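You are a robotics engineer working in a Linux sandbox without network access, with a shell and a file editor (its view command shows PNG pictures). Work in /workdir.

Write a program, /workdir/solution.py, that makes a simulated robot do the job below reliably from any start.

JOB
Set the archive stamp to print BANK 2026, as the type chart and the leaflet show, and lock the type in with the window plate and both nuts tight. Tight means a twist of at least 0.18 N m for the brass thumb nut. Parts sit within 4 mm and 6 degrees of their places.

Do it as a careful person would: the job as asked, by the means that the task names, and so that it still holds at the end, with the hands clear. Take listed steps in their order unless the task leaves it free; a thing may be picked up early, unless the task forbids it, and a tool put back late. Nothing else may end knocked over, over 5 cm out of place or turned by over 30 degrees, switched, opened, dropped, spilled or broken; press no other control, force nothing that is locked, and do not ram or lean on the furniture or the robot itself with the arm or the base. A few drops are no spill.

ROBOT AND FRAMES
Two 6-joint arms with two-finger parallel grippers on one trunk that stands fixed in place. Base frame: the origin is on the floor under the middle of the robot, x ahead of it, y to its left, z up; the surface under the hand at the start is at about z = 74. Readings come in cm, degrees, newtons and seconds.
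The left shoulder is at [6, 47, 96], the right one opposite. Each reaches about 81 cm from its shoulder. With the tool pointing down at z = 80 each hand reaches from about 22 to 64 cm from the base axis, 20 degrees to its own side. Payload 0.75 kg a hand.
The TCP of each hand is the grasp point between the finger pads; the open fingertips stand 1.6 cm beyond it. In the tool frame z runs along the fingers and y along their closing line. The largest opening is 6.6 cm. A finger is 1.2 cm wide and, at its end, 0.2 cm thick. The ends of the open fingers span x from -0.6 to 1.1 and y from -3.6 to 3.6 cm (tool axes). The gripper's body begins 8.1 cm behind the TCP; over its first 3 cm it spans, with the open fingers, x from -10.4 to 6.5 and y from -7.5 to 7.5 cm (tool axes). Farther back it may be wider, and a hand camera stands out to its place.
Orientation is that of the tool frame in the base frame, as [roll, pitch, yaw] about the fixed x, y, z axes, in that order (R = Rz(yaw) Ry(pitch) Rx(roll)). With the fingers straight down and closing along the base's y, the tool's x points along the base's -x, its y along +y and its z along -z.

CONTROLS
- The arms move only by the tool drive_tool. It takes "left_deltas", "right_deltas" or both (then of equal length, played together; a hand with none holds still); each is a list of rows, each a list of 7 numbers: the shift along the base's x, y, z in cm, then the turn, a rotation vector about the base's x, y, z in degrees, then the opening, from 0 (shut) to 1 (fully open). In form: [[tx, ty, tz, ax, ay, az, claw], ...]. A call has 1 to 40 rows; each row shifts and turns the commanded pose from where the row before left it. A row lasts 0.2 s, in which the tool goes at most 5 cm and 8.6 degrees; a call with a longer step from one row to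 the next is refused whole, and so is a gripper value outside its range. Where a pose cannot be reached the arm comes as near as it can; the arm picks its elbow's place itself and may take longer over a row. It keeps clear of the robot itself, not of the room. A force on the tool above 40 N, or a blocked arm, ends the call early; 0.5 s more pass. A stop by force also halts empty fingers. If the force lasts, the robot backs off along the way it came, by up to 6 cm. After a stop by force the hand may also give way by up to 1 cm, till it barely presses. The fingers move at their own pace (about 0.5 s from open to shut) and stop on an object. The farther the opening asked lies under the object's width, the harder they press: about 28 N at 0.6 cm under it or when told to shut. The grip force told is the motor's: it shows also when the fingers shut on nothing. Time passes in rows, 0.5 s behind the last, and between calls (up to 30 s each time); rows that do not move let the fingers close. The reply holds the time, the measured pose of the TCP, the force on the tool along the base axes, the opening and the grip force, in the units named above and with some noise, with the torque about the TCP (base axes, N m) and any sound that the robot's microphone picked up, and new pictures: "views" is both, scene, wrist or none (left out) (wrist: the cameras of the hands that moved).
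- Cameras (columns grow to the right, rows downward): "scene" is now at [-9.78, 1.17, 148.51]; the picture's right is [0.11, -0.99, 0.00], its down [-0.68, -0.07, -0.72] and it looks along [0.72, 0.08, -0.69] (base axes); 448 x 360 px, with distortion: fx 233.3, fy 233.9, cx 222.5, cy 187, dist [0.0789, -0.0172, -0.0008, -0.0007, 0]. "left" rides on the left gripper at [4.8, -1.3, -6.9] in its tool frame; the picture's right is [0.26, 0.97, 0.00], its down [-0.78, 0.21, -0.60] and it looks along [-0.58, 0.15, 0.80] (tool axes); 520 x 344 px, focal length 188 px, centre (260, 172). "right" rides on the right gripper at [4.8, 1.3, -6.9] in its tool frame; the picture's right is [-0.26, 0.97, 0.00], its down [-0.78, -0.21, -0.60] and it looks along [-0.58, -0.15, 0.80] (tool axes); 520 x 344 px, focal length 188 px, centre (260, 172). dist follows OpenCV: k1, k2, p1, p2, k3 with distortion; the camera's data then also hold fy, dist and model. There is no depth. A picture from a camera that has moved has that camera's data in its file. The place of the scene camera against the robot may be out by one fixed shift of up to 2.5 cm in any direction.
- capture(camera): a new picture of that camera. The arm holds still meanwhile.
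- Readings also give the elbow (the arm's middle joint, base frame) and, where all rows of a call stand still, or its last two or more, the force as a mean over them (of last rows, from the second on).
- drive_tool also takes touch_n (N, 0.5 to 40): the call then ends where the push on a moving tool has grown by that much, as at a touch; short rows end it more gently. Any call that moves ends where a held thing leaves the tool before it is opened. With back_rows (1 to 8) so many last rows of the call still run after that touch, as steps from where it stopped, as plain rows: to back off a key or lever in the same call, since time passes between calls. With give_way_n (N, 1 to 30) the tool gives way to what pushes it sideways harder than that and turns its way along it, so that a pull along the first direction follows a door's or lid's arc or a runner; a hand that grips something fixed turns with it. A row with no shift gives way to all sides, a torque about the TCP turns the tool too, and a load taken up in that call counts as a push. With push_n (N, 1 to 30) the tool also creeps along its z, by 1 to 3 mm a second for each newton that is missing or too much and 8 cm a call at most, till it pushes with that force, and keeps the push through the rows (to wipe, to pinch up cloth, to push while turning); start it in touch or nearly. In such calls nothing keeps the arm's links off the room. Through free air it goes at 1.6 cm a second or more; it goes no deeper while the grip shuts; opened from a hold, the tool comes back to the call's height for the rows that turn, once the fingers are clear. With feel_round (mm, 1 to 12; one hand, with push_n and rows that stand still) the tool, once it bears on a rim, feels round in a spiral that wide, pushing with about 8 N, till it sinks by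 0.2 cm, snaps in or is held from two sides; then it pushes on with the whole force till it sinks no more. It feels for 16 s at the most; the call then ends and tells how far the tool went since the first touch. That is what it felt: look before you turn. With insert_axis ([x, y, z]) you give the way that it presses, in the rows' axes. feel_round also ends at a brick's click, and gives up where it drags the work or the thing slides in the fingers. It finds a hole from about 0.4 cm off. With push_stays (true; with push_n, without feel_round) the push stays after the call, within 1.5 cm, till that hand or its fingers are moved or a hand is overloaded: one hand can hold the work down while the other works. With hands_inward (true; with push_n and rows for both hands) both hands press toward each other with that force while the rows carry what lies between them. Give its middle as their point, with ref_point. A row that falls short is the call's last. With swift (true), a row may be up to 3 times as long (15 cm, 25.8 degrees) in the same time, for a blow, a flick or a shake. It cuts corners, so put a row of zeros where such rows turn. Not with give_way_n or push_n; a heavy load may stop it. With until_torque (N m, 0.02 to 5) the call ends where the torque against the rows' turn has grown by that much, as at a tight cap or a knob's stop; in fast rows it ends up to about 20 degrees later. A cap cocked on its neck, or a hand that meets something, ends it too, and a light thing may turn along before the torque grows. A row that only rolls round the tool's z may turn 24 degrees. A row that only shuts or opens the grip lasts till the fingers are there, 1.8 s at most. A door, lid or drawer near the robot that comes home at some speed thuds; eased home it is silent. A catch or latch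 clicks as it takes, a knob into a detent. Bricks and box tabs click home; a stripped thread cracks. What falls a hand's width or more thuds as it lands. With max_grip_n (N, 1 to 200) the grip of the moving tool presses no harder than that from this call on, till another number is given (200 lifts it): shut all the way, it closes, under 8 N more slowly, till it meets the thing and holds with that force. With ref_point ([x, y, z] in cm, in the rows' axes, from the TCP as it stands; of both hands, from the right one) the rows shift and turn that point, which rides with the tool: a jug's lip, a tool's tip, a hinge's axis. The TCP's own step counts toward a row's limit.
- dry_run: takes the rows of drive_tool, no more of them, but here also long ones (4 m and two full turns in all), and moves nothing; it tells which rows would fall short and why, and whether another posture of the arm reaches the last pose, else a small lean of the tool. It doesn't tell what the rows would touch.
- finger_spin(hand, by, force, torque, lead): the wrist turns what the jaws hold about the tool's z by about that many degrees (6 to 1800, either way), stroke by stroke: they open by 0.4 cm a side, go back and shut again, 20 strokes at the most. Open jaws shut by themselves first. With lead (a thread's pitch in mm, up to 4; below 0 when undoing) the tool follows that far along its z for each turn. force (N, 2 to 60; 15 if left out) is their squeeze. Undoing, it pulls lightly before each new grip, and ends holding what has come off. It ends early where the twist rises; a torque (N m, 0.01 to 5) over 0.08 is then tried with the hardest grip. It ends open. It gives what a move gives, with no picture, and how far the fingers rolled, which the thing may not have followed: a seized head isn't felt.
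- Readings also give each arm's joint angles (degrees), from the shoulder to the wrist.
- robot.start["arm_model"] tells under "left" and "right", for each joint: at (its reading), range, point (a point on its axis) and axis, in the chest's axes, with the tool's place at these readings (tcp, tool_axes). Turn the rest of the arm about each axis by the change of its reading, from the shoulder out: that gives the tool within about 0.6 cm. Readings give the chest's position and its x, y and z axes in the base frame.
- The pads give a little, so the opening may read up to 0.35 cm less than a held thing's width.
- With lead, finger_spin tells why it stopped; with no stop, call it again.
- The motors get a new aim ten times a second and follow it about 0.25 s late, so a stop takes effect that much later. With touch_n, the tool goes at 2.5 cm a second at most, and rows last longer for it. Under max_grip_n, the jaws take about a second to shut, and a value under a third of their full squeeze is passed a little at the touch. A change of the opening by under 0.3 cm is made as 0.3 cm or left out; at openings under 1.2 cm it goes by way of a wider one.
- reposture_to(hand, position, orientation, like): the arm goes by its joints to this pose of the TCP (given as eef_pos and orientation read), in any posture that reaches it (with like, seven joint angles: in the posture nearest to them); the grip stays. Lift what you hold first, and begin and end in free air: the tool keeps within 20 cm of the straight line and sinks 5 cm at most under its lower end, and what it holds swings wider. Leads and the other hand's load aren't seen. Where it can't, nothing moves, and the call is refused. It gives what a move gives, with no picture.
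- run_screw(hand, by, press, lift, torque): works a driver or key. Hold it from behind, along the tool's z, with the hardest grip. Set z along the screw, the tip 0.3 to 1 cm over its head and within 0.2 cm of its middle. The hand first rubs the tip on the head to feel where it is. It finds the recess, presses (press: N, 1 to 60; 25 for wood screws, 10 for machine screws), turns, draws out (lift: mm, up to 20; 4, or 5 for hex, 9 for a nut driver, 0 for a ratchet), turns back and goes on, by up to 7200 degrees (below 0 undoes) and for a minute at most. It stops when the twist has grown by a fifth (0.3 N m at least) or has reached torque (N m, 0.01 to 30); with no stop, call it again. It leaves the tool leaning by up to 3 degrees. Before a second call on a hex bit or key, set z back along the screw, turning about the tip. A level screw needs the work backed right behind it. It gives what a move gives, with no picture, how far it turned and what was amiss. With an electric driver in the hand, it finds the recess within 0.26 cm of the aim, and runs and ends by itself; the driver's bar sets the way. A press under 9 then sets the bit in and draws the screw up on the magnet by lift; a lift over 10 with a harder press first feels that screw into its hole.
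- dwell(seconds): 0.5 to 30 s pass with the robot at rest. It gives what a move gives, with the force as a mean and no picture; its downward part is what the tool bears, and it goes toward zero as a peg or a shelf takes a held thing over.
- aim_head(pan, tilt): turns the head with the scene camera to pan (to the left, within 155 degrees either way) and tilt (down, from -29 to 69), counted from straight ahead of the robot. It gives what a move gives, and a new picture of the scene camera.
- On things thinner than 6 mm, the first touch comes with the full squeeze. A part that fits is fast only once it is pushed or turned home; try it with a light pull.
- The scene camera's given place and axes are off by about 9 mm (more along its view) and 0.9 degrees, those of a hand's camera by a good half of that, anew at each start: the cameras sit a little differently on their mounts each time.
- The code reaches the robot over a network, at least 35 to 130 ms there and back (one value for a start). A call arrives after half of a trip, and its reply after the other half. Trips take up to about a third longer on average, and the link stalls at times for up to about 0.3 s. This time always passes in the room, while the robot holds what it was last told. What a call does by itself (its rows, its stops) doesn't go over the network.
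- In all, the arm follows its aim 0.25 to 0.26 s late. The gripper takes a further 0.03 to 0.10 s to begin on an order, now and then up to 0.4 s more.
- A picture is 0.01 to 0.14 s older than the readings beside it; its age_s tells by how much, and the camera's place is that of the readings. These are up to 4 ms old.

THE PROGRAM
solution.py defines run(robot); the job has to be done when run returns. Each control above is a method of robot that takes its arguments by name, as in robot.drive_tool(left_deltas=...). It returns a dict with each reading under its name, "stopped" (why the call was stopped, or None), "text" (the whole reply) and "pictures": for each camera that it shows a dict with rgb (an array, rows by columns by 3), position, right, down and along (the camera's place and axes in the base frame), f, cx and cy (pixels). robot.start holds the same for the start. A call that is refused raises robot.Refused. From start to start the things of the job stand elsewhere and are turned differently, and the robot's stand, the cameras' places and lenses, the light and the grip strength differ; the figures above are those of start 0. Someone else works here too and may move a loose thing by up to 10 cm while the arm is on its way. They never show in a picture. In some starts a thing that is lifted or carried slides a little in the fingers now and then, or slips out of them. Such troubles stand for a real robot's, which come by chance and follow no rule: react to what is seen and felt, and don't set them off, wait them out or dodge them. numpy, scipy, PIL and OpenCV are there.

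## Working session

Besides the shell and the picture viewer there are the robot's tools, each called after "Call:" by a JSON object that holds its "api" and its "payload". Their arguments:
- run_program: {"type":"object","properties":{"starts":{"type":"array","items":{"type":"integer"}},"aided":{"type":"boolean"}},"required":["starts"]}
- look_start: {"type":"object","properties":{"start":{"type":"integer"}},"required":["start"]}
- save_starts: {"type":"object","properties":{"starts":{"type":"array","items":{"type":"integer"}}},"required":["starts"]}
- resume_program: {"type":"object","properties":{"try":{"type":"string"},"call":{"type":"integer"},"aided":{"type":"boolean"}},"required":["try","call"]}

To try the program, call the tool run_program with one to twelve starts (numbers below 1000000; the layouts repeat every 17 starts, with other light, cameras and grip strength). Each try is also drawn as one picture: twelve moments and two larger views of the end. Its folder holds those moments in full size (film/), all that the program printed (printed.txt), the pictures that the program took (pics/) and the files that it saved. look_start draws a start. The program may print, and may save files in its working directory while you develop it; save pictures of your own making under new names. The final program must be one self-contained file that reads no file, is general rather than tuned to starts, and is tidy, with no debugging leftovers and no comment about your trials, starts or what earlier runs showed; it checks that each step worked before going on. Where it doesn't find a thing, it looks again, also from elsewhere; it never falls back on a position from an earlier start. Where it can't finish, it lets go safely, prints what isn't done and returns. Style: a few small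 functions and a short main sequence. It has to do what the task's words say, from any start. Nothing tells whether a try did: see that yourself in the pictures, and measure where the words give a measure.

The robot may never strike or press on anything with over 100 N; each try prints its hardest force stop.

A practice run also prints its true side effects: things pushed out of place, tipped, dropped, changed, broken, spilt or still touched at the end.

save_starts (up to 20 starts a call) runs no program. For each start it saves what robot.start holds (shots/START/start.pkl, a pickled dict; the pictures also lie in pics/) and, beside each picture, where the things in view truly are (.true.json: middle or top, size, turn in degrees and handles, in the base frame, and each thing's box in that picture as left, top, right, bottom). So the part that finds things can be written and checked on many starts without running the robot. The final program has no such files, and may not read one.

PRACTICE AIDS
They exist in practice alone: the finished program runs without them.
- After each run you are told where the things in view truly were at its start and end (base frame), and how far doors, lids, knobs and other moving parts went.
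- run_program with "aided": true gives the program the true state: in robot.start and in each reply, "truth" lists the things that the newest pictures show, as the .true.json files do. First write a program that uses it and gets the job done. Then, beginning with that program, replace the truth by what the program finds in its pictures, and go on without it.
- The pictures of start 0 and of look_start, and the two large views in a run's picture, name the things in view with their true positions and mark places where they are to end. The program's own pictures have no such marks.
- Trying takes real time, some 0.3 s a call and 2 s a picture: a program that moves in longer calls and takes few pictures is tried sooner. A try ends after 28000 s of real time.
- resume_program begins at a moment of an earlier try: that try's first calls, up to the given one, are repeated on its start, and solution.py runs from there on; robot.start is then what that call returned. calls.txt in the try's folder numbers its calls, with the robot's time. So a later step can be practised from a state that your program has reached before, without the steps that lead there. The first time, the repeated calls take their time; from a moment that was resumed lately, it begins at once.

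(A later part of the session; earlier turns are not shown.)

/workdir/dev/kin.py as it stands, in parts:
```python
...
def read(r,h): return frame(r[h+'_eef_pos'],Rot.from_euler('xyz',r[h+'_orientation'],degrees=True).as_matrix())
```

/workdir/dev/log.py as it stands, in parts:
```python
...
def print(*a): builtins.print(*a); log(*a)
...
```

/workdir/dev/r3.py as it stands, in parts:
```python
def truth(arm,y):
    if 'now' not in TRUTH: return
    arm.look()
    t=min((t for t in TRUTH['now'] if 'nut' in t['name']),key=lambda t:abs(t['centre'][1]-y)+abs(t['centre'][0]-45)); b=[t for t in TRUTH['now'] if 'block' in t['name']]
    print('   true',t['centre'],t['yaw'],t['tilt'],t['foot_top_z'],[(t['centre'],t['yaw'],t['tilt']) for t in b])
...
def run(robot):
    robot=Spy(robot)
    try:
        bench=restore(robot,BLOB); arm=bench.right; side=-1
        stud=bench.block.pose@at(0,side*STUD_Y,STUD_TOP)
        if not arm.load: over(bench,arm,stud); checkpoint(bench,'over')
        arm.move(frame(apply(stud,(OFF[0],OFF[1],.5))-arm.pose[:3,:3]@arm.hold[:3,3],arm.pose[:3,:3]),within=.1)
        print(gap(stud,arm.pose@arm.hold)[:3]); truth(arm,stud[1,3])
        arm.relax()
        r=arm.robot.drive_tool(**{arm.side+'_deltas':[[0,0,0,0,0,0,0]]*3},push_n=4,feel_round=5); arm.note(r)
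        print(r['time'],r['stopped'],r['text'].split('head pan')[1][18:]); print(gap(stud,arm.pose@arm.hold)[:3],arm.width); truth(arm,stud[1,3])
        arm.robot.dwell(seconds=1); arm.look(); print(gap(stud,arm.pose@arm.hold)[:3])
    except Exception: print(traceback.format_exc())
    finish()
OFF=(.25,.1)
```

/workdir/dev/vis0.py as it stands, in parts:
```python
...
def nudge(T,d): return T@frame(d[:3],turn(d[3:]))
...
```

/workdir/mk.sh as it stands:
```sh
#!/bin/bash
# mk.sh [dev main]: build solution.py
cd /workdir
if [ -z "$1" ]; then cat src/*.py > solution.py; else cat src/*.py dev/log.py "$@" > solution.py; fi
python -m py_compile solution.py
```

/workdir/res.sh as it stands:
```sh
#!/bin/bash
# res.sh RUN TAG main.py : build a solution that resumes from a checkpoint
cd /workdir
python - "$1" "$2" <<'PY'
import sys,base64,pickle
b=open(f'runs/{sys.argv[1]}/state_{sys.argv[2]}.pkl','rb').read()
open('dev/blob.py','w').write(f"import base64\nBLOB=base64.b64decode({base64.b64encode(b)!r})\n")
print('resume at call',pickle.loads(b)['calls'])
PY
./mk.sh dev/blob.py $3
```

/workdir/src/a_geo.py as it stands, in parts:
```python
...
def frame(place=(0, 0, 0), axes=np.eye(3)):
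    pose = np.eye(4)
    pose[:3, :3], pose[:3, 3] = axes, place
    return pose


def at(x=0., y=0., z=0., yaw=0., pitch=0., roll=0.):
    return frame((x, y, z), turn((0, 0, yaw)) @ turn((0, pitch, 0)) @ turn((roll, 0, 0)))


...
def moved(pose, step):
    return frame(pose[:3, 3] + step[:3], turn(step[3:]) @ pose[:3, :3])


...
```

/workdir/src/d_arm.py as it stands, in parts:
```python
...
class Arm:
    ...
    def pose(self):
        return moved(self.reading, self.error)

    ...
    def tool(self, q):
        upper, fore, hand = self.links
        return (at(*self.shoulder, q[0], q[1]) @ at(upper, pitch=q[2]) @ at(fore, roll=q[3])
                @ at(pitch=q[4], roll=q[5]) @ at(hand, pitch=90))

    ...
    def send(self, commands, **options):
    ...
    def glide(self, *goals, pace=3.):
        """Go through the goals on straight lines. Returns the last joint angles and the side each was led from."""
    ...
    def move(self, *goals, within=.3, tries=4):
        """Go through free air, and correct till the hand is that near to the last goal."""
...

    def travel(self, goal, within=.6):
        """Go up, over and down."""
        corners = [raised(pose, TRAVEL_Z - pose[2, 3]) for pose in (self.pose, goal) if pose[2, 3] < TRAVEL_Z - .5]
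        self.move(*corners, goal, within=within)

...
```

Call:
{"api": "resume_program", "payload": {"try": "022_start10", "call": 402, "aided": true}}

```text
start 10: the program ran to its end; ended at 676 s after 23 calls; force stops 0; side effects: stamp nut is still touched; picture: runs/023_start10/film.png
truly, at the start (base frame, cm): letter b type middle [48.8, 36.4, 75.3], turned -120.0 degrees; letter a type middle [30.3, -8.2, 75.3], turned -102.0 degrees; letter n type middle [35.3, 44.3, 75.3], turned -64.0 degrees; letter k type middle [38.1, -17.7, 75.3], turned -94.0 degrees; type spacer middle [32.7, 18.3, 75.0], turned -79.0 degrees; figure two type middle [43.0, -20.1, 75.3], turned -107.0 degrees; figure nought type middle [38.2, 27.2, 75.3], turned -92.0 degrees; figure two type middle [59.3, 41.1, 75.3], turned -73.0 degrees; figure six type middle [42.3, -11.3, 75.3], turned -74.0 degrees; window plate middle [56.0, 25.1, 75.5], turned -94.0 degrees; brass thumb nut middle [53.0, 0.0, 74.5], turned 109.0 degrees; brass thumb nut middle [58.2, -22.4, 74.5], turned 98.0 degrees; figure five type middle [43.0, 36.5, 75.3], turned -86.0 degrees; stamp block middle [45.0, 10.0, 76.6], turned -90.0 degrees; letter x type middle [49.0, -16.5, 75.3], turned -97.0 degrees; plate rest middle [56.0, 25.1, 74.6], turned -94.0 degrees
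truly, at the end (base frame, cm): letter b type middle [45.0, 3.3, 78.3], turned -90.0 degrees; letter a type middle [45.0, 5.2, 78.3], turned -90.0 degrees; letter n type middle [45.0, 7.1, 78.3], turned -90.0 degrees; letter k type middle [45.0, 8.9, 78.3], turned -90.0 degrees; type spacer middle [45.0, 10.3, 78.0], turned -90.0 degrees; figure two type middle [45.1, 14.8, 78.3], turned -90.0 degrees; figure nought type middle [45.0, 13.2, 78.3], turned -90.0 degrees; figure two type middle [45.0, 11.6, 78.3], turned -90.0 degrees; figure six type middle [45.1, 16.4, 78.3], turned -90.0 degrees; window plate middle [45.0, 9.9, 78.0], turned -90.0 degrees; brass thumb nut middle [53.0, 0.0, 74.5], turned 109.0 degrees; brass thumb nut middle [45.7, -0.5, 79.3], turned -167.0 degrees; stamp block middle [45.0, 9.9, 76.6], turned -90.0 degrees; letter x type middle [49.0, -16.5, 75.3], turned -97.0 degrees; figure five type middle [43.0, 36.5, 75.3], turned -86.0 degrees; plate rest middle [56.0, 25.1, 74.6], turned -94.0 degrees
[0.22 0.14 0.55]
   true [45.1, -1.1, 80.3] -171.0 4 [79.6, 80.9] [([45.0, 9.9, 76.6], -90.0, 0)]
674.0 stopped in row 3 (right hand): it sank and bears again, or is held from two sides; the commanded pose is now the measured one ]
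stopped in row 3 (right hand): it sank and bears again, or is held from two sides; the commanded pose is now the measured one
[0.79 0.96 -0.65] 2.42
   true [45.7, -0.5, 79.3] -167.0 23 [78.2, 80.3] [([45.0, 9.9, 76.6], -90.0, 0)]
[0.86 0.97 -0.65]
cpu 2 s, pictures 7
```

```bash
cd /workdir && python - <<'E'
def sub(f,a,b,n=1):
    s=open(f).read(); assert s.count(a)>=1,(f,a); open(f,'w').write(s.replace(a,b,n))
sub('src/d_arm.py','''    def travel(''','''    def nudge(self, shift):
        """A small step on from the last command. The wrist, which sticks least, makes the part across the tool."""
        swing = np.degrees(np.cross(self.command[:3, 2], shift) / self.links[2])
        self.send([moved(self.command, np.r_[shift, swing])] * 2)

    def travel(''')
s=open('dev/r3.py').read()
a=s.index("        arm.move(frame(apply"); b=s.index("    except")
s=s[:a]+'''        def place(): return (arm.pose @ arm.hold)[:3,3] - stud[:3,3]
        along,across=arm.pose[:3,0]*(1,1,0),arm.pose[:3,1]*(1,1,0)
        def show(t): print(t,np.array([place()@along,place()@across,place()[2]]),arm.width)
        start=OFF[0]*along+OFF[1]*across
        arm.glide(at(*(start+(0,0,.5)-place()))@arm.pose,pace=.5); show('glide')
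        stalls=0
        for k in range(25):
            before=place()
            arm.nudge(np.r_[.7*(start-before)[:2],-.15]); show('down')
            stalls=stalls+1 if before[2]-place()[2]<.06 else 0
            if stalls==4: break
        truth(arm,stud[1,3]); top=place()[2]
        for s in np.arange(1,-1.5,-.2):
            arm.nudge(np.r_[.6*(s*OFF[0]*along+OFF[1]*across-place())[:2],0]); show('slide %.2f'%(s*OFF[0]))
            if place()[2]<top-.15: break
        truth(arm,stud[1,3])
        for k in range(4): arm.nudge((0,0,-.2)); show('press')
        truth(arm,stud[1,3])
'''+s[b:].replace("OFF=(.25,.1)","OFF=(.5,0)")
open('dev/r3.py','w').write(s)
E
./res.sh 023_start10 over dev/r3.py
```

```text
resume at call 417
```

Call:
{"api": "resume_program", "payload": {"try": "023_start10", "call": 417, "aided": true}}

```text
start 10: the program ran to its end; ended at 682 s after 21 calls; force stops 0; side effects: stamp nut is still touched; picture: runs/024_start10/film.png
truly, at the start (base frame, cm): letter b type middle [48.8, 36.4, 75.3], turned -120.0 degrees; letter a type middle [30.3, -8.2, 75.3], turned -102.0 degrees; letter n type middle [35.3, 44.3, 75.3], turned -64.0 degrees; letter k type middle [38.1, -17.7, 75.3], turned -94.0 degrees; type spacer middle [32.7, 18.3, 75.0], turned -79.0 degrees; figure two type middle [43.0, -20.1, 75.3], turned -107.0 degrees; figure nought type middle [38.2, 27.2, 75.3], turned -92.0 degrees; figure two type middle [59.3, 41.1, 75.3], turned -73.0 degrees; figure six type middle [42.3, -11.3, 75.3], turned -74.0 degrees; window plate middle [56.0, 25.1, 75.5], turned -94.0 degrees; brass thumb nut middle [53.0, 0.0, 74.5], turned 109.0 degrees; brass thumb nut middle [58.2, -22.4, 74.5],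 turned 98.0 degrees; figure five type middle [43.0, 36.5, 75.3], turned -86.0 degrees; stamp block middle [45.0, 10.0, 76.6], turned -90.0 degrees; letter x type middle [49.0, -16.5, 75.3], turned -97.0 degrees; plate rest middle [56.0, 25.1, 74.6], turned -94.0 degrees
truly, at the end (base frame, cm): letter b type middle [45.0, 3.3, 78.3], turned -90.0 degrees; letter a type middle [45.0, 5.2, 78.3], turned -90.0 degrees; letter n type middle [45.0, 7.1, 78.3], turned -90.0 degrees; letter k type middle [45.0, 8.9, 78.3], turned -90.0 degrees; type spacer middle [45.0, 10.3, 78.0], turned -90.0 degrees; figure two type middle [45.0, 14.8, 78.3], turned -90.0 degrees; figure nought type middle [45.0, 13.2, 78.3], turned -90.0 degrees; figure two type middle [45.0, 11.6, 78.3], turned -90.0 degrees; figure six type middle [45.1, 16.4, 78.3], turned -90.0 degrees; window plate middle [45.1, 9.8, 78.4], turned -90.0 degrees; brass thumb nut middle [53.0, 0.0, 74.5], turned 109.0 degrees; brass thumb nut middle [45.1, -1.2, 79.7], turned -169.0 degrees; stamp block middle [45.0, 9.9, 76.6], turned -90.0 degrees; letter x type middle [49.0, -16.5, 75.3], turned -97.0 degrees; figure five type middle [43.0, 36.5, 75.3], turned -86.0 degrees; plate rest middle [56.0, 25.1, 74.6], turned -94.0 degrees
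glide [0.49 0.07 0.21] 2.42
down [0.50 0.04 0.24] 2.42
down [0.47 -0.01 0.30] 2.42
down [0.50 -0.16 0.33] 2.42
down [0.55 -0.11 -0.04] 2.42
down [0.52 0.01 0.09] 2.42
down [0.47 -0.04 0.18] 2.42
down [0.47 -0.04 0.20] 2.42
down [0.42 -0.07 0.21] 2.42
   true [45.1, -1.7, 80.0] -171.0 4 [79.3, 80.6] [([45.0, 9.9, 76.6], -90.0, 0)]
slide 0.50 [0.53 0.19 0.07] 2.42
slide 0.40 [0.45 0.10 0.10] 2.42
slide 0.30 [0.36 0.03 0.20] 2.42
slide 0.20 [0.30 -0.05 0.25] 2.42
slide 0.10 [0.08 -0.10 0.02] 2.42
   true [45.1, -1.3, 79.8] -171.0 5 [79.1, 80.5] [([45.0, 9.9, 76.6], -90.0, 0)]
press [0.03 -0.13 -0.06] 2.42
press [0.02 -0.13 -0.04] 2.42
press [-0.01 -0.16 -0.06] 2.42
press [-0.07 -0.18 -0.09] 2.42
   true [45.1, -1.2, 79.7] -169.0 4 [79.0, 80.4] [([45.0, 9.9, 76.6], -90.0, 0)]
cpu 0 s, pictures 3
```

```bash
cd /workdir && ls runs/024_start10/pics | tail -8; tail -25 runs/024_start10/calls.txt | head -30; python - <<'E'
import cv2,glob,numpy as np
f=sorted(glob.glob('runs/024_start10/pics/*right.png'))[-3:]
ims=[cv2.resize(cv2.imread(x)[:300,140:400],None,fx=2,fy=2,interpolation=cv2.INTER_CUBIC) for x in f]
cv2.imwrite('tmp/a.png',np.hstack(ims))
E
```

```text
465_right.json
465_right.png
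476_right.json
476_right.png
482_right.json
482_right.png
487_right.json
487_right.png
414 659.2 s capture
415 661.3 s drive_tool
416 662.6 s drive_tool
417 662.6 s capture
418 664.1 s drive_tool
419 665.1 s drive_tool
420 666.1 s drive_tool
421 667.1 s drive_tool
422 668.2 s drive_tool
423 669.2 s drive_tool
424 670.2 s drive_tool
425 671.2 s drive_tool
426 672.2 s drive_tool
427 672.3 s capture
428 673.3 s drive_tool
429 674.3 s drive_tool
430 675.3 s drive_tool
431 676.3 s drive_tool
432 677.3 s drive_tool
433 677.4 s capture
434 678.4 s drive_tool
435 679.4 s drive_tool
436 680.4 s drive_tool
437 681.4 s drive_tool
438 681.5 s capture
```

View /workdir/tmp/a.png

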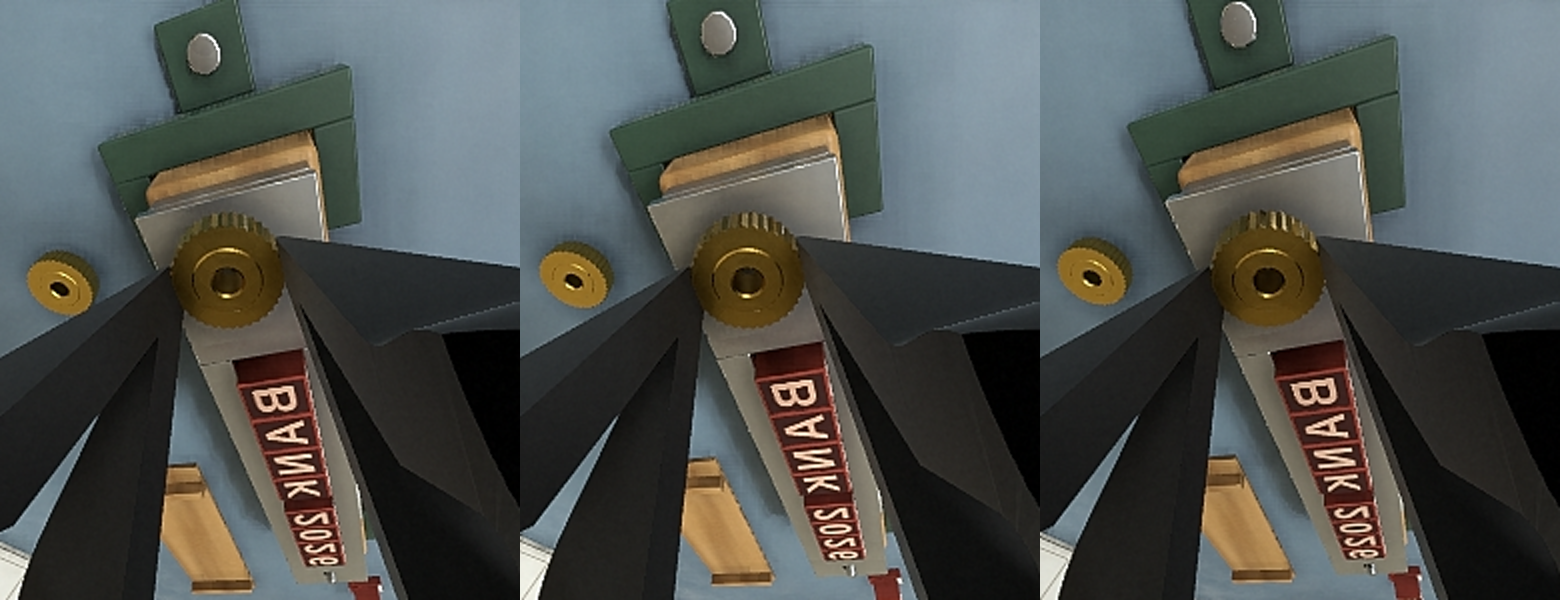

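```bash
cd /workdir; wc -l src/*.py dev/*.py; cat mk.sh res.sh; cat src/a_geo.py src/b_models.py
```

```text
   58 src/a_geo.py
  142 src/b_models.py
  206 src/c_vision.py
   84 src/c_where.py
  164 src/d_arm.py
  102 src/e_bench.py
  145 src/f_handle.py
  142 src/g_job.py
   52 dev/arm0.py
    2 dev/blob.py
   29 dev/e1.py
   25 dev/e2.py
   33 dev/e3.py
   29 dev/kin.py
   64 dev/log.py
   36 dev/mod0.py
   47 dev/mod1.py
   27 dev/r1.py
   16 dev/r2.py
   39 dev/r3.py
   39 dev/r4.py
   23 dev/r5.py
   27 dev/shape.py
   11 dev/show.py
  127 dev/vis0.py
 1669 total
#!/bin/bash
# mk.sh [dev main]: build solution.py
cd /workdir
if [ -z "$1" ]; then cat src/*.py > solution.py; else cat src/*.py dev/log.py "$@" > solution.py; fi
python -m py_compile solution.py
#!/bin/bash
# res.sh RUN TAG main.py : build a solution that resumes from a checkpoint
cd /workdir
python - "$1" "$2" <<'PY'
import sys,base64,pickle
b=open(f'runs/{sys.argv[1]}/state_{sys.argv[2]}.pkl','rb').read()
open('dev/blob.py','w').write(f"import base64\nBLOB=base64.b64decode({base64.b64encode(b)!r})\n")
print('resume at call',pickle.loads(b)['calls'])
PY
./mk.sh dev/blob.py $3
import cv2
import numpy as np
from numpy.linalg import inv, norm
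from scipy.spatial.transform import Rotation

TABLE_Z = 74.


class Trouble(Exception):
    """A step did not work out; the message says why."""


# ---------------------------------------------------------------- poses (4 x 4, cm and degrees)

def turn(vector):
    return Rotation.from_rotvec(vector, degrees=True).as_matrix()


def frame(place=(0, 0, 0), axes=np.eye(3)):
    pose = np.eye(4)
    pose[:3, :3], pose[:3, 3] = axes, place
    return pose


def at(x=0., y=0., z=0., yaw=0., pitch=0., roll=0.):
    return frame((x, y, z), turn((0, 0, yaw)) @ turn((0, pitch, 0)) @ turn((roll, 0, 0)))


def apply(pose, points):
    return np.asarray(points) @ pose[:3, :3].T + pose[:3, 3]


def gap(a, b):
    """Shift and turn, along the outer axes, that lead from pose a to pose b."""
    return np.r_[b[:3, 3] - a[:3, 3], Rotation.from_matrix(b[:3, :3] @ a[:3, :3].T).as_rotvec(degrees=True)]


def is_near(a, b, x, y, z, degrees):
    return (abs(gap(a, b)) < (x, y, z, degrees, degrees, degrees)).all()


def moved(pose, step):
    return frame(pose[:3, 3] + step[:3], turn(step[3:]) @ pose[:3, :3])


def raised(pose, height):
    return at(z=height) @ pose


def heading(pose):
    return np.degrees(np.arctan2(pose[1, 0], pose[0, 0]))


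def lean(pose):
    return np.degrees(np.arccos(np.clip(abs(pose[2, 2]), 0, 1)))


DOWN = at(pitch=180)


# ---------------------------------------------------------------- the shapes of the things
# Origins lie in the middle of the underside; x points to the back, y to the left.

TABLE, STEEL, WOOD, GREEN, BLACK = (98, 116, 128), (120, 118, 112), (160, 112, 60), (36, 54, 38), (35, 35, 35)
RED, WHITE, DARK, INK, BRASS = (125, 42, 34), (195, 192, 185), (62, 40, 38), (215, 170, 140), (140, 105, 35)
SHINE = (235, 235, 235)
FLOOR, RIM, HALF_WIDTH, HALF_LENGTH = 3., 3.7, 1.55, 7.5  # the channel in the block
STUD_Y, STUD_TOP, PLATE_SEAT, PLATE_THICKNESS, REST_HEIGHT = 11.3, 5.1, 3.77, .4, 1.3
WIDTH = dict(B=1.8, A=1.9, N=1.9, K=1.8, X=1.9, spacer=1., **dict.fromkeys('0256', 1.6))
STROKES = {  # the mirrored faces of the type, as pairs of y and x in tenths of a millimetre
    'B': [[-45, 4, 16, 4, 37, 23, 38, 48, 14, 59, -47, 59, -47, -54, 16, -54, 41, -47, 48, -22, 35, -3, 11, 5]],
    'A': [[53, -60, 9, 63, -8, 63, -52, -59], [30, -20, -32, -20]],
    'N': [[45, 66, 48, -58, 33, -56, -36, 63, -52, 67, -48, -57]],
    'K': [[-43, 60, -44, -55], [40, 60, -30, -7], [-3, 6, 45, -56]],
    'X': [[47, 68, -52, -64], [-48, 71, 53, -66]],
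    '0': [[-2, 72, 23, 64, 35, 31, 35, -25, 21, -56, -2, -63, -25, -56, -39, -25, -40, 30, -29, 62, -4, 72]],
    '2': [[-38, 44, -28, 61, -1, 68, 28, 61, 37, 38, 24, 10, -37, -47, -45, -63, 43, -61]],
    '5': [[35, 66, -35, 66, -39, 2, 4, 16, 32, 8, 42, -27, 32, -55, -7, -65, -43, -44]],
    '6': [[36, 53, 4, 71, -26, 57, -40, 18, -39, -29, -23, -56, 2, -64, 30, -56, 41, -25, 30, 7, 3, 14, -29, -2]]}


class Model:
    """Flat faces, each given as its corners and its colour."""

    def __init__(self, faces):
        self.faces, self.points = faces, np.concatenate([corners for corners, _ in faces])
        self.starts = np.cumsum([0] + [len(corners) for corners, _ in faces])
        self.colours = np.float32([colour for _, colour in faces])
        normals = np.array([np.cross(corners, np.roll(corners, -1, 0)).sum(0) for corners, _ in faces])
        self.normals = normals / norm(normals, axis=1, keepdims=True)


def rect(xs, ys, z):
    """xs and ys are pairs of limits, or half sizes."""
    (x0, x1), (y0, y1) = ((-v, v) if np.isscalar(v) else sorted(v) for v in (xs, ys))
    return np.array([[x0, y0, z], [x1, y0, z], [x1, y1, z], [x0, y1, z]], float)


def ring(radius, z, y=0., corners=12):
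    angles = np.arange(corners) * 2 * np.pi / corners
    return np.c_[radius * np.cos(angles), y + radius * np.sin(angles), np.full(corners, z)]


def prism(low, high, colour, shade=.7):
    side = np.multiply(colour, shade)
    walls = [(np.array([low[i - 1], low[i], high[i], high[i - 1]]), side) for i in range(len(low))]
    return [(high, colour), (low[::-1], side)] + walls


def box(xs, ys, z0, z1, colour, shade=.7):
    return prism(rect(xs, ys, z0), rect(xs, ys, z1), colour, shade)


def front(x, y, z0, z1):
    return np.array([[x, y, z0], [x, -y, z0], [x, -y, z1], [x, y, z1]])


def placed(faces, pose):
    return [(apply(pose, corners), colour) for corners, colour in faces]


def window(outer, inner, z0, z1):
    """A steel frame. The bevels that face the front shine."""
    faces = [(rect((x, x + .06), y, z1 + .002), SHINE) for x, y in (inner, (-outer[0], outer[1]))]
    for s in (-1, 1):
        faces += box((s * inner[0], s * outer[0]), inner[1], z0, z1, STEEL)
        faces += box(outer[0], (s * inner[1], s * outer[1]), z0, z1, STEEL)
    return faces


def block_faces():
    faces = box(2.5, 13.1, 0, FLOOR - .2, WOOD)[2:] + prism(rect(2.5, 13.1, FLOOR - .2), rect(2.3, 12.9, FLOOR), WOOD, 1)
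    faces += window((2.15, 12.8), (HALF_WIDTH, HALF_LENGTH), FLOOR, RIM)
    faces += box((-2.51, -2.15), 7.4, FLOOR - .2, FLOOR + .01, (170, 170, 165)) + [(front(-2.51, 3.4, 1, 2.3), STEEL)]
    for s in (-1, 1):
        rings = [ring(r, z, s * STUD_Y, 10) for r, z in ((.3, RIM), (.3, 4.1), (.3, 4.95), (.2, STUD_TOP))]
        for low, high, shade in zip(rings, rings[1:], (.7, 1.2, 1.1)):
            faces += prism(low, high, STEEL, shade)
        faces += box(3.83, (s * 13.15, s * 14.5), 0, 1.14, GREEN) + box(1.25, (s * 14.5, s * 16.66), 0, .2, GREEN)
        faces += [(ring(.5, .52, s * 15.66), STEEL)]
        for xs in ((2.55, 3.83), (-2.55, -3.83)):
            faces += box(xs, (s * 9.98, s * 13.15), 0, 1.14, GREEN)
    return faces


def glyph_picture(name):
    strokes = [np.int32(stroke).reshape(-1, 2) + 100 for stroke in STROKES[name]]
    return cv2.polylines(np.zeros((200, 200), np.uint8), strokes, False, 1, 22)


def glyph(name, z):
    """The outline of a glyph, holes included, as one polygon."""
    loops = [cv2.approxPolyDP(c, 1.5, True)[:, 0] for c in cv2.findContours(glyph_picture(name), cv2.RETR_LIST, 1)[0]]
    y, x = (np.concatenate([np.r_[loop, loop[:1], loops[0][:1]] for loop in loops]).T - 100) / 100
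    return np.c_[x, y, np.full(len(x), z)]


def type_faces(name):
    half = WIDTH.get(name, 1.75) / 2
    if name == 'spacer':
        faces = box(1.5, half, 0, .73, (104, 106, 106), .55) + box(1.1, half, .73, 2, (140, 142, 141), .53)
    else:
        faces = box(1.5, half, 0, .73, RED, .5) + box(1.1, half, .73, 2.6, RED, .62)
        faces += [(rect((-1.49, -1.1), half - .04, .735), WHITE), (front(-1.105, half - .04, 2.05, 2.39), WHITE)]
        faces += [(rect(1.035, half - .065, 2.602), DARK)]
        faces += [(glyph(name, 2.604), INK) if name in STROKES else (rect(.75, half - .35, 2.604), (135, 100, 85))]
    return placed(faces, frame((0, 0, .036), np.eye(3) * .972))  # rounded edges make it look a little smaller


def plate_faces():
    holes = [(ring(.37, PLATE_THICKNESS + .002, y), (50, 55, 60)) for y in (-STUD_Y, STUD_Y)]
    return window((2.3, 12.8), (1.14, 7.54), 0, PLATE_THICKNESS) + holes


def rest_faces():
    return box(3, 11, 0, .3, WOOD) + [face for y in (-9, 9) for face in box(3, (y - .37, y + .37), .3, 1.29, WOOD)]


def nut_faces():
    faces = prism(ring(1.27, .15, 0, 20), ring(1.27, 1.07, 0, 20), BRASS, .6) + prism(ring(.8, 1.07), ring(.77, 1.1), BRASS)
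    return faces + [(ring(.35, 1.102), (35, 30, 15))]


def finger_faces(width):
    """The ends of both fingers, in the tool frame."""
    base = np.array([[-1.16, 0, -3], [2, 0, -3], [1.79, 1.71, -3], [-.95, 1.71, -3]]) + (0, width / 2 + .1, 0)
    tip = np.array([[-.28, 0, 1.6], [.75, 0, 1.6], [.72, .2, 1.6], [-.25, .2, 1.6]]) + (0, width / 2 + .1, 0)
    return prism(base, tip, BLACK, 1) + prism(base[::-1] * (1, -1, 1), tip[::-1] * (1, -1, 1), BLACK, 1)


def finger_hulls(width):
    """Convex sets of points that enclose the whole fingers, in the tool frame."""
    parts = ([(.75, .22, 1.6), (-.28, .22, 1.6), (-2.2, 3.1, -7.5), (2, 1.7, -3), (2, 3.1, -7.5)],
             [(1.7, 1.5, -2.2), (.1, 1.7, -3), (-.9, 3.4, -7.5), (2.6, 3.4, -7.5), (2.6, 2.3, -4.2), (2.35, 1.9, -3.2)])
    return [(np.r_[part, np.multiply(part, (1, 0, 1))] + (0, width / 2 + .09, 0)) * (1, s, 1)
            for part in parts for s in (-1, 1)]


MODELS = {name: Model(type_faces(name)) for name in (*WIDTH, 'type')}
MODELS.update(block=Model(block_faces()), plate=Model(plate_faces()), rest=Model(rest_faces()), nut=Model(nut_faces()))
```

```bash
cd /workdir; cat src/c_vision.py src/c_where.py
```

```text
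# ---------------------------------------------------------------- seeing: draw a model, compare it with the picture

CHANNELS = np.float32([[.2, .2, .2], [1, 0, -1], [.5, -1, .5]]).T  # brightness and two colour differences


def blur(image, sigma):
    return cv2.GaussianBlur(image, (0, 0), sigma)


def grow(image, size):
    return cv2.dilate(image.astype(np.float32), np.ones((size, size)))


def in_front(corners, near=1.5):
    """The part of a polygon that lies before the lens."""
    kept = []
    for a, b in zip(np.roll(corners, 1, 0), corners):
        if (a[2] < near) != (b[2] < near):
            kept.append(a + (b - a) * (near - a[2]) / (b[2] - a[2]))
        if b[2] >= near:
            kept.append(b)
    return np.reshape(kept, (-1, 3))


def inside(corners, width, height):
    """Mask of the pixels whose middles lie in a polygon."""
    following, rows = np.roll(corners, 1, 0), np.arange(height)[:, None]
    row, edge = np.nonzero((corners[:, 1] <= rows) != (following[:, 1] <= rows))
    a, b = corners[edge], following[edge]
    column = a[:, 0] + (row - a[:, 1]) * (b[:, 0] - a[:, 0]) / (b[:, 1] - a[:, 1])
    cuts = np.sort(row * width + np.clip(np.ceil(column), 0, width).astype(int))
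    return np.repeat(np.arange(len(cuts) + 1) % 2 == 1, np.diff(np.r_[0, cuts, width * height])).reshape(height, width)


class View:
    """A picture, the mask of its usable pixels, and the pose and lens (f, cx, cy) of its camera."""

    def __init__(self, rgb, valid, pose, lens):
        self.rgb, self.valid, self.pose, self.lens = rgb, valid, pose, np.array(lens)
        self.size = np.array(valid.shape[::-1])

    def pixel(self, points):
        local = apply(inv(self.pose), points)
        return local[..., :2] / np.maximum(local[..., 2:], .5) * self.lens[0] + self.lens[1:]

    def ray(self, u, v):
        f, cx, cy = self.lens
        return np.stack([(u - cx) / f, (v - cy) / f, np.ones_like(u)], -1)

    def rays(self):
        return self.ray(*np.indices(self.valid.shape)[::-1])

    def sample(self, points):
        """The colours at a grid of points, and which of them are usable."""
        pixels = np.float32(self.pixel(points))
        rgb, valid = (cv2.remap(np.float32(a), pixels, None, cv2.INTER_LINEAR) for a in (self.rgb, self.valid))
        return rgb, valid > .99

    def shows(self, points):
        """The share of the points that fall on usable pixels."""
        return self.sample(points[None])[1].mean()

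    def crop(self, points, step):
        """The surroundings of the points, shrunk by the factor step."""
        pixels = self.pixel(points)
        low = np.clip(pixels.min(0) - 7 * step, 0, self.size - 4 * step).astype(int)
        size = np.maximum((np.minimum(pixels.max(0) + 7 * step, self.size) - low) // step, 4).astype(int)
        part = np.s_[low[1]:low[1] + size[1] * step, low[0]:low[0] + size[0] * step]
        rgb, valid = (cv2.resize(np.float32(a[part]), size, interpolation=cv2.INTER_AREA) for a in (self.rgb, self.valid))
        return View(rgb, valid > .99, self.pose, (self.lens + np.r_[0, .5 - low]) / step - (0, .5, .5))

    def overhead(self, middle, half, scale):
        """The square round a point, as if the camera looked straight down; scale is in pixels per cm."""
        pose, side = frame(self.pose[:3, 3], turn((180, 0, 0))), 2 * int(half * scale) + 1
        x, y, depth = apply(inv(pose), middle) * scale
        top = View(None, np.zeros((side, side)), pose, (depth, side // 2 - x, side // 2 - y))
        top.rgb, top.valid = self.sample(apply(pose, top.rays() * depth / scale))
        return top

    def draw(self, bodies, zoom):
        """For each pixel of the zoomed picture, the number of the face there (0: none) and its inverse depth."""
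        size, (f, cx, cy) = self.size * zoom, (self.lens + (0, .5, .5)) * zoom - (0, .5, .5)
        faces, nearness = np.zeros(size[::-1], np.int32), np.zeros(size[::-1], np.float32)
        across, down = np.float32((np.arange(size[0]) - cx) / f), np.float32((np.arange(size[1]) - cy) / f)
        number = 1
        for model, pose in bodies:
            local = inv(self.pose) @ pose
            points, normals = apply(local, model.points), model.normals @ local[:3, :3].T
            offsets = (normals * points[model.starts[:-1]]).sum(1)
            for i in np.flatnonzero(offsets < -.02):
                corners = points[model.starts[i]:model.starts[i + 1]]
                corners = corners if corners[:, 2].min() > 1.5 else in_front(corners)
                if len(corners) < 3:
                    continue
                pixels = corners[:, :2] / corners[:, 2:] * f + (cx, cy)
                (u0, v0), (u1, v1) = np.clip([pixels.min(0), pixels.max(0) + 2], 0, size).astype(int)
                if u0 < u1 and v0 < v1:
                    a, b, c = np.float32(normals[i] / offsets[i])
                    near = np.minimum(a * across[u0:u1] + (b * down[v0:v1, None] + c), np.float32(1 / corners[:, 2].min()))
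                    hit = inside(pixels - (u0, v0), u1 - u0, v1 - v0) & (near > nearness[v0:v1, u0:u1])
                    np.copyto(nearness[v0:v1, u0:u1], near, where=hit)
                    faces[v0:v1, u0:u1][hit] = number + i
            number += len(offsets)
        return faces, nearness

    def paint(self, faces, colours):
        return blur(cv2.resize(colours[faces], self.size, interpolation=cv2.INTER_AREA), .7)

    def detail(self, rgb):
        """Edges and fine marks, without the slow changes of light and shadow."""
        weight = np.float32(self.valid)
        fine, coarse = (blur(rgb * weight[..., None], s) / (blur(weight, s)[..., None] + 1e-3) for s in (.7, 2.5))
        return (fine - coarse) @ CHANNELS * weight[..., None]


def palette(bodies):
    return np.concatenate([np.float32([TABLE])] + [model.colours for model, _ in bodies])


def compare(view, bodies, colours, recolour):
    """How well the first body matches the view, and the normal equations for a step of its pose."""
    model, pose = bodies[0]
    faces, nearness = view.draw(bodies, 3)
    middles, nearness = faces[1::3, 1::3], nearness[1::3, 1::3]
    if recolour:
        miss, numbers = (view.rgb - view.paint(faces, colours))[view.valid], middles[view.valid]
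        sums = np.stack([np.bincount(numbers, channel, len(colours)) for channel in miss.T], 1)
        colours += (sums + 3 * (palette(bodies) - colours)) / (np.bincount(numbers, minlength=len(colours)) + 3)[:, None]
    drawn, seen = view.detail(view.paint(faces, colours)), view.detail(view.rgb)
    own = (middles > 0) & (middles <= len(model.colours))
    near, blocked = grow(nearness * own, 5), grow(nearness * ~own, 7)
    across, down = (cv2.Scharr(drawn, -1, *order, scale=1 / 32) for order in ((1, 0), (0, 1)))
    used = (blocked < near * 1.02) & (grow(~view.valid, 3) == 0) & ((across ** 2 + down ** 2 + drawn ** 2).sum(2) > 1)
    allowed = 20 + (.5 if recolour else 3) * blur((drawn ** 2).sum(2), 1.5)
    weight = 1 / (1 + blur(((seen - drawn) ** 2).sum(2), 1) / allowed)[used] / 400
    across, down, near, seen, drawn = across[used], down[used], near[used], seen[used], drawn[used]
    rays, local = view.ray(*np.nonzero(used)[::-1]), inv(view.pose) @ pose
    shifts = np.stack([-across, -down, across * rays[:, :1] + down * rays[:, 1:2]], 2) @ local[:3, :3]
    shifts *= view.lens[0] * near[:, None, None]
    turns = np.radians(np.cross(apply(inv(local), rays / near[:, None])[:, None], shifts))
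    slopes = np.concatenate([shifts, turns], 2).reshape(-1, 6)
    weighted = slopes.T * np.repeat(weight, 3)
    score = (seen * drawn).sum() / np.sqrt(((seen ** 2).sum() + 500) * ((drawn ** 2).sum() + 500))
    return score, weighted @ slopes, weighted @ (seen - drawn).ravel()


def fit(view, model, guess, slack, others=(), steps=(2, 1), start=None, recolour=True):
    """The score and pose of the best match near the guess; slack is how far that may be off, in the model's axes."""
    pose, prior = guess if start is None else start, np.diag(np.power(slack, -2.))
    for step in steps:
        part, colours = view.crop(apply(pose, model.points), step), palette([(model, pose), *others])
        for count in range(8):
            score, curvature, slope = compare(part, [(model, pose), *others], colours, recolour and step <= 2)
            change = np.linalg.solve(curvature + prior, slope + prior @ gap(np.eye(4), inv(pose) @ guess))
            pose = pose @ moved(np.eye(4), change)
            if count and change @ curvature @ change < .3:
                break
    return score, pose


def search(view, parts, guesses, reach, scale):
    """Slide each guess over the table to its best match. Returns the scores and poses, the best first."""
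    points = np.concatenate([apply(guesses[0] @ offset, model.points) for model, offset in parts])
    middle = (points.min(0) + points.max(0)) / 2
    half = norm(points - middle, axis=1).max() + 4 / scale
    stamp, area = view.overhead(middle, half, scale), view.overhead(middle, half + reach, scale)
    stamp.valid[:], seen, found = True, area.detail(area.rgb), []
    for guess in guesses:
        bodies = [(model, guess @ offset) for model, offset in parts]
        faces = stamp.draw(bodies, 2)[0]
        drawn = stamp.detail(stamp.paint(faces, palette(bodies)))
        energy = cv2.matchTemplate((seen ** 2).sum(2), grow(faces[::2, ::2] > 0, 5), cv2.TM_CCORR)
        scores = cv2.matchTemplate(seen, drawn, cv2.TM_CCORR) / np.sqrt((energy + .1 * (drawn ** 2).sum()) * (drawn ** 2).sum())
        _, score, _, place = cv2.minMaxLoc(scores)
        x, y = (np.array(place) - len(scores) // 2) / scale
        found.append((score, at(x, -y) @ guess))
    return sorted(found, key=lambda match: -match[0])


def hand_view(picture, pose):
    """The view of a hand's camera, with the colours scaled so that the table has its usual one."""
    rgb = np.float32(picture['rgb'])
    table = np.median(rgb[(rgb[..., 2] > 1.1 * rgb[..., 0]) & (rgb[..., 2] > 50)], 0)
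    lens = picture['f'], picture['cx'] - .5, picture['cy'] - .5
    return View(rgb * np.float32(TABLE / table), np.ones(rgb.shape[:2], bool), pose, lens)


def told_camera(picture):
    axes = Rotation.from_matrix(np.c_[picture['right'], picture['down'], picture['along']])
    return frame(picture['position'], axes.as_matrix())


def true_mount(picture, told_mount, width):
    """Where a camera sits on its tool, judged by where it shows the fingertips."""
    view = hand_view(picture, told_mount)
    light = view.rgb.max(2, keepdims=True)
    dark = np.percentile(light, 25)
    view.rgb = np.float32(BLACK + np.clip((light - dark - 8) / (100 - dark), 0, 1) * np.subtract(TABLE, BLACK))
    pixels, fingers = np.indices(view.valid.shape)[::-1].transpose(1, 2, 0), at(.06, .07, .21)
    for steps, radius in (((8, 4), 90), ((4, 2), 65), ((2, 1), 55)):
        tips = view.pixel(apply(fingers, [(0, -width / 2, 1.6), (0, width / 2, 1.6)]))
        view.valid = norm(pixels[:, :, None] - tips, axis=3).min(2) < radius
        _, fingers = fit(view, Model(finger_faces(width)), fingers, (.6, .6, .6, .1, .1, .1), steps=steps, recolour=False)
    return inv(fingers) @ view.pose


# ---------------------------------------------------------------- finding the things on the table

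MIDDLE = np.array([45, 10, TABLE_Z + 1.5])  # of the part of the table that the hands can reach
LOOSE = (1.5, 1.5, .4, 2, 2, 15)  # how far a thing's guessed pose may be off


class Thing:
    def __init__(self, name, pose, score=0.):
        self.name, self.pose, self.score, self.model = name, pose, score, MODELS[name]

    @property
    def body(self):
        return self.model, self.pose

    @property
    def points(self):
        return apply(self.pose, self.model.points)

    def distance(self, places):
        """From places on the table to the thing's outline."""
        local = apply(inv(self.pose), places)[..., :2]
        return norm(np.maximum(abs(local) - abs(self.model.points[:, :2]).max(0), 0), axis=-1)

    def blocks(self, points, margin=.3):
        """Whether a point lies within the outline of what stands higher than it."""
        local, own = apply(inv(self.pose), points)[:, None], self.model.points
        beyond = (own[:, 2:] > local[..., 2:] - margin) & (abs(own[:, :2]) > abs(local[..., :2]) - margin)
        return beyond.any(1).all(1).any()


def mosaic(views):
    """One view of the table from far above; each place comes from the camera that stood most nearly over it."""
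    total, weights = 0, 1e-6
    for view in views:
        top = view.overhead(MIDDLE, 55, 4)
        weight = (top.valid * blur(np.float32(top.valid), 2) ** 8 / norm(top.rays(), axis=2) ** 10)[..., None]
        total, weights = total + top.rgb * weight, weights + weight
    return View(np.float32(total / weights), weights[..., 0] > 1e-4, at(*MIDDLE + (0, 0, 1000), roll=180), (4000, 220, 220))


def spots(top):
    """Small patches in the mosaic that are less blue than the table round them: their places, and the likely kind."""
    red, green, blue = np.where(top.valid[..., None], top.rgb, np.float32(TABLE)).transpose(2, 0, 1)
    warmth = (red - blue) / (red + blue + 20)
    ground = cv2.morphologyEx(warmth, cv2.MORPH_OPEN, np.ones((23, 23)))
    peaks, places = blur(warmth - ground, 2.5), apply(top.pose, top.rays() * 1000)
    for v, u in zip(*np.nonzero((peaks == grow(peaks, 13)) & (peaks > .03) & (ground < -.07) & (places[..., 0] < 76))):
        r, g, b = (channel[v - 3:v + 4, u - 3:u + 4].mean() for channel in (red, green, blue))
        yield places[v, u], 'spacer' if peaks[v, u] < .17 else 'nut' if g - b > .4 * (r - b) else 'type'


def read_face(view, pose):
    """The glyph that best matches the face of a type, and how well."""
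    x, y = np.mgrid[-1.1:1.11:.1, -.9:.91:.1]
    face = view.sample(apply(pose, np.dstack([x, y, np.full_like(x, 2.6)])))[0][..., 1]
    signs = {name: blur(np.float32(glyph_picture(name)), 8)[10:191:10, 30:171:10] for name in STROKES}
    return max((cv2.matchTemplate(face, sign, cv2.TM_CCOEFF_NORMED).max(), name) for name, sign in signs.items())


def recognise(view, kind, place, others=()):
    """The type, spacer or nut that best explains the view near a place."""
    yaws = {'type': range(0, 360, 15), 'spacer': range(-90, 90, 15), 'nut': [0]}[kind]
    found = []
    for _, pose in search(view, [(MODELS[kind], at())], [at(*place[:2], TABLE_Z, yaw) for yaw in yaws], 1.5, 7)[:3]:
        _, pose = fit(view, MODELS[kind], pose, LOOSE, others, steps=(1,))
        legible, name = read_face(view, pose) if kind == 'type' else (1, kind)
        score, pose = fit(view, MODELS[name], pose, LOOSE, others, steps=(1,), recolour=False)
        found.append(Thing(name, pose, score * legible * view.shows(apply(pose, MODELS[name].points)) ** .5))
    return max(found, key=lambda thing: thing.score)


def find_things(views):
    top, things = mosaic(views), []
    for name, parts in (('block', [(MODELS['block'], at())]), ('plate', [(MODELS['plate'], at(z=REST_HEIGHT)), (MODELS['rest'], at())])):
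        score, pose = search(top, parts, [at(*MIDDLE[:2], TABLE_Z, yaw) for yaw in range(-90, 90, 3)], 35, 3)[0]
        things.append(Thing(name, pose @ parts[0][1], score))
        top.valid &= things[-1].distance(apply(top.pose, top.rays() * 1000)) > (0 if name == 'block' else 1.5)
    for place, kind in spots(top):
        hull = apply(at(*place[:2], TABLE_Z), np.r_[ring(2, 0), ring(1.5, 2.6)])
        nearest = sorted(views, key=lambda view: norm(view.pose[:3, 3] - place) / (view.shows(hull) ** 3 + .01))
        things.append(max((recognise(view, kind, place) for view in nearest[:2]), key=lambda thing: thing.score))
    return things
```

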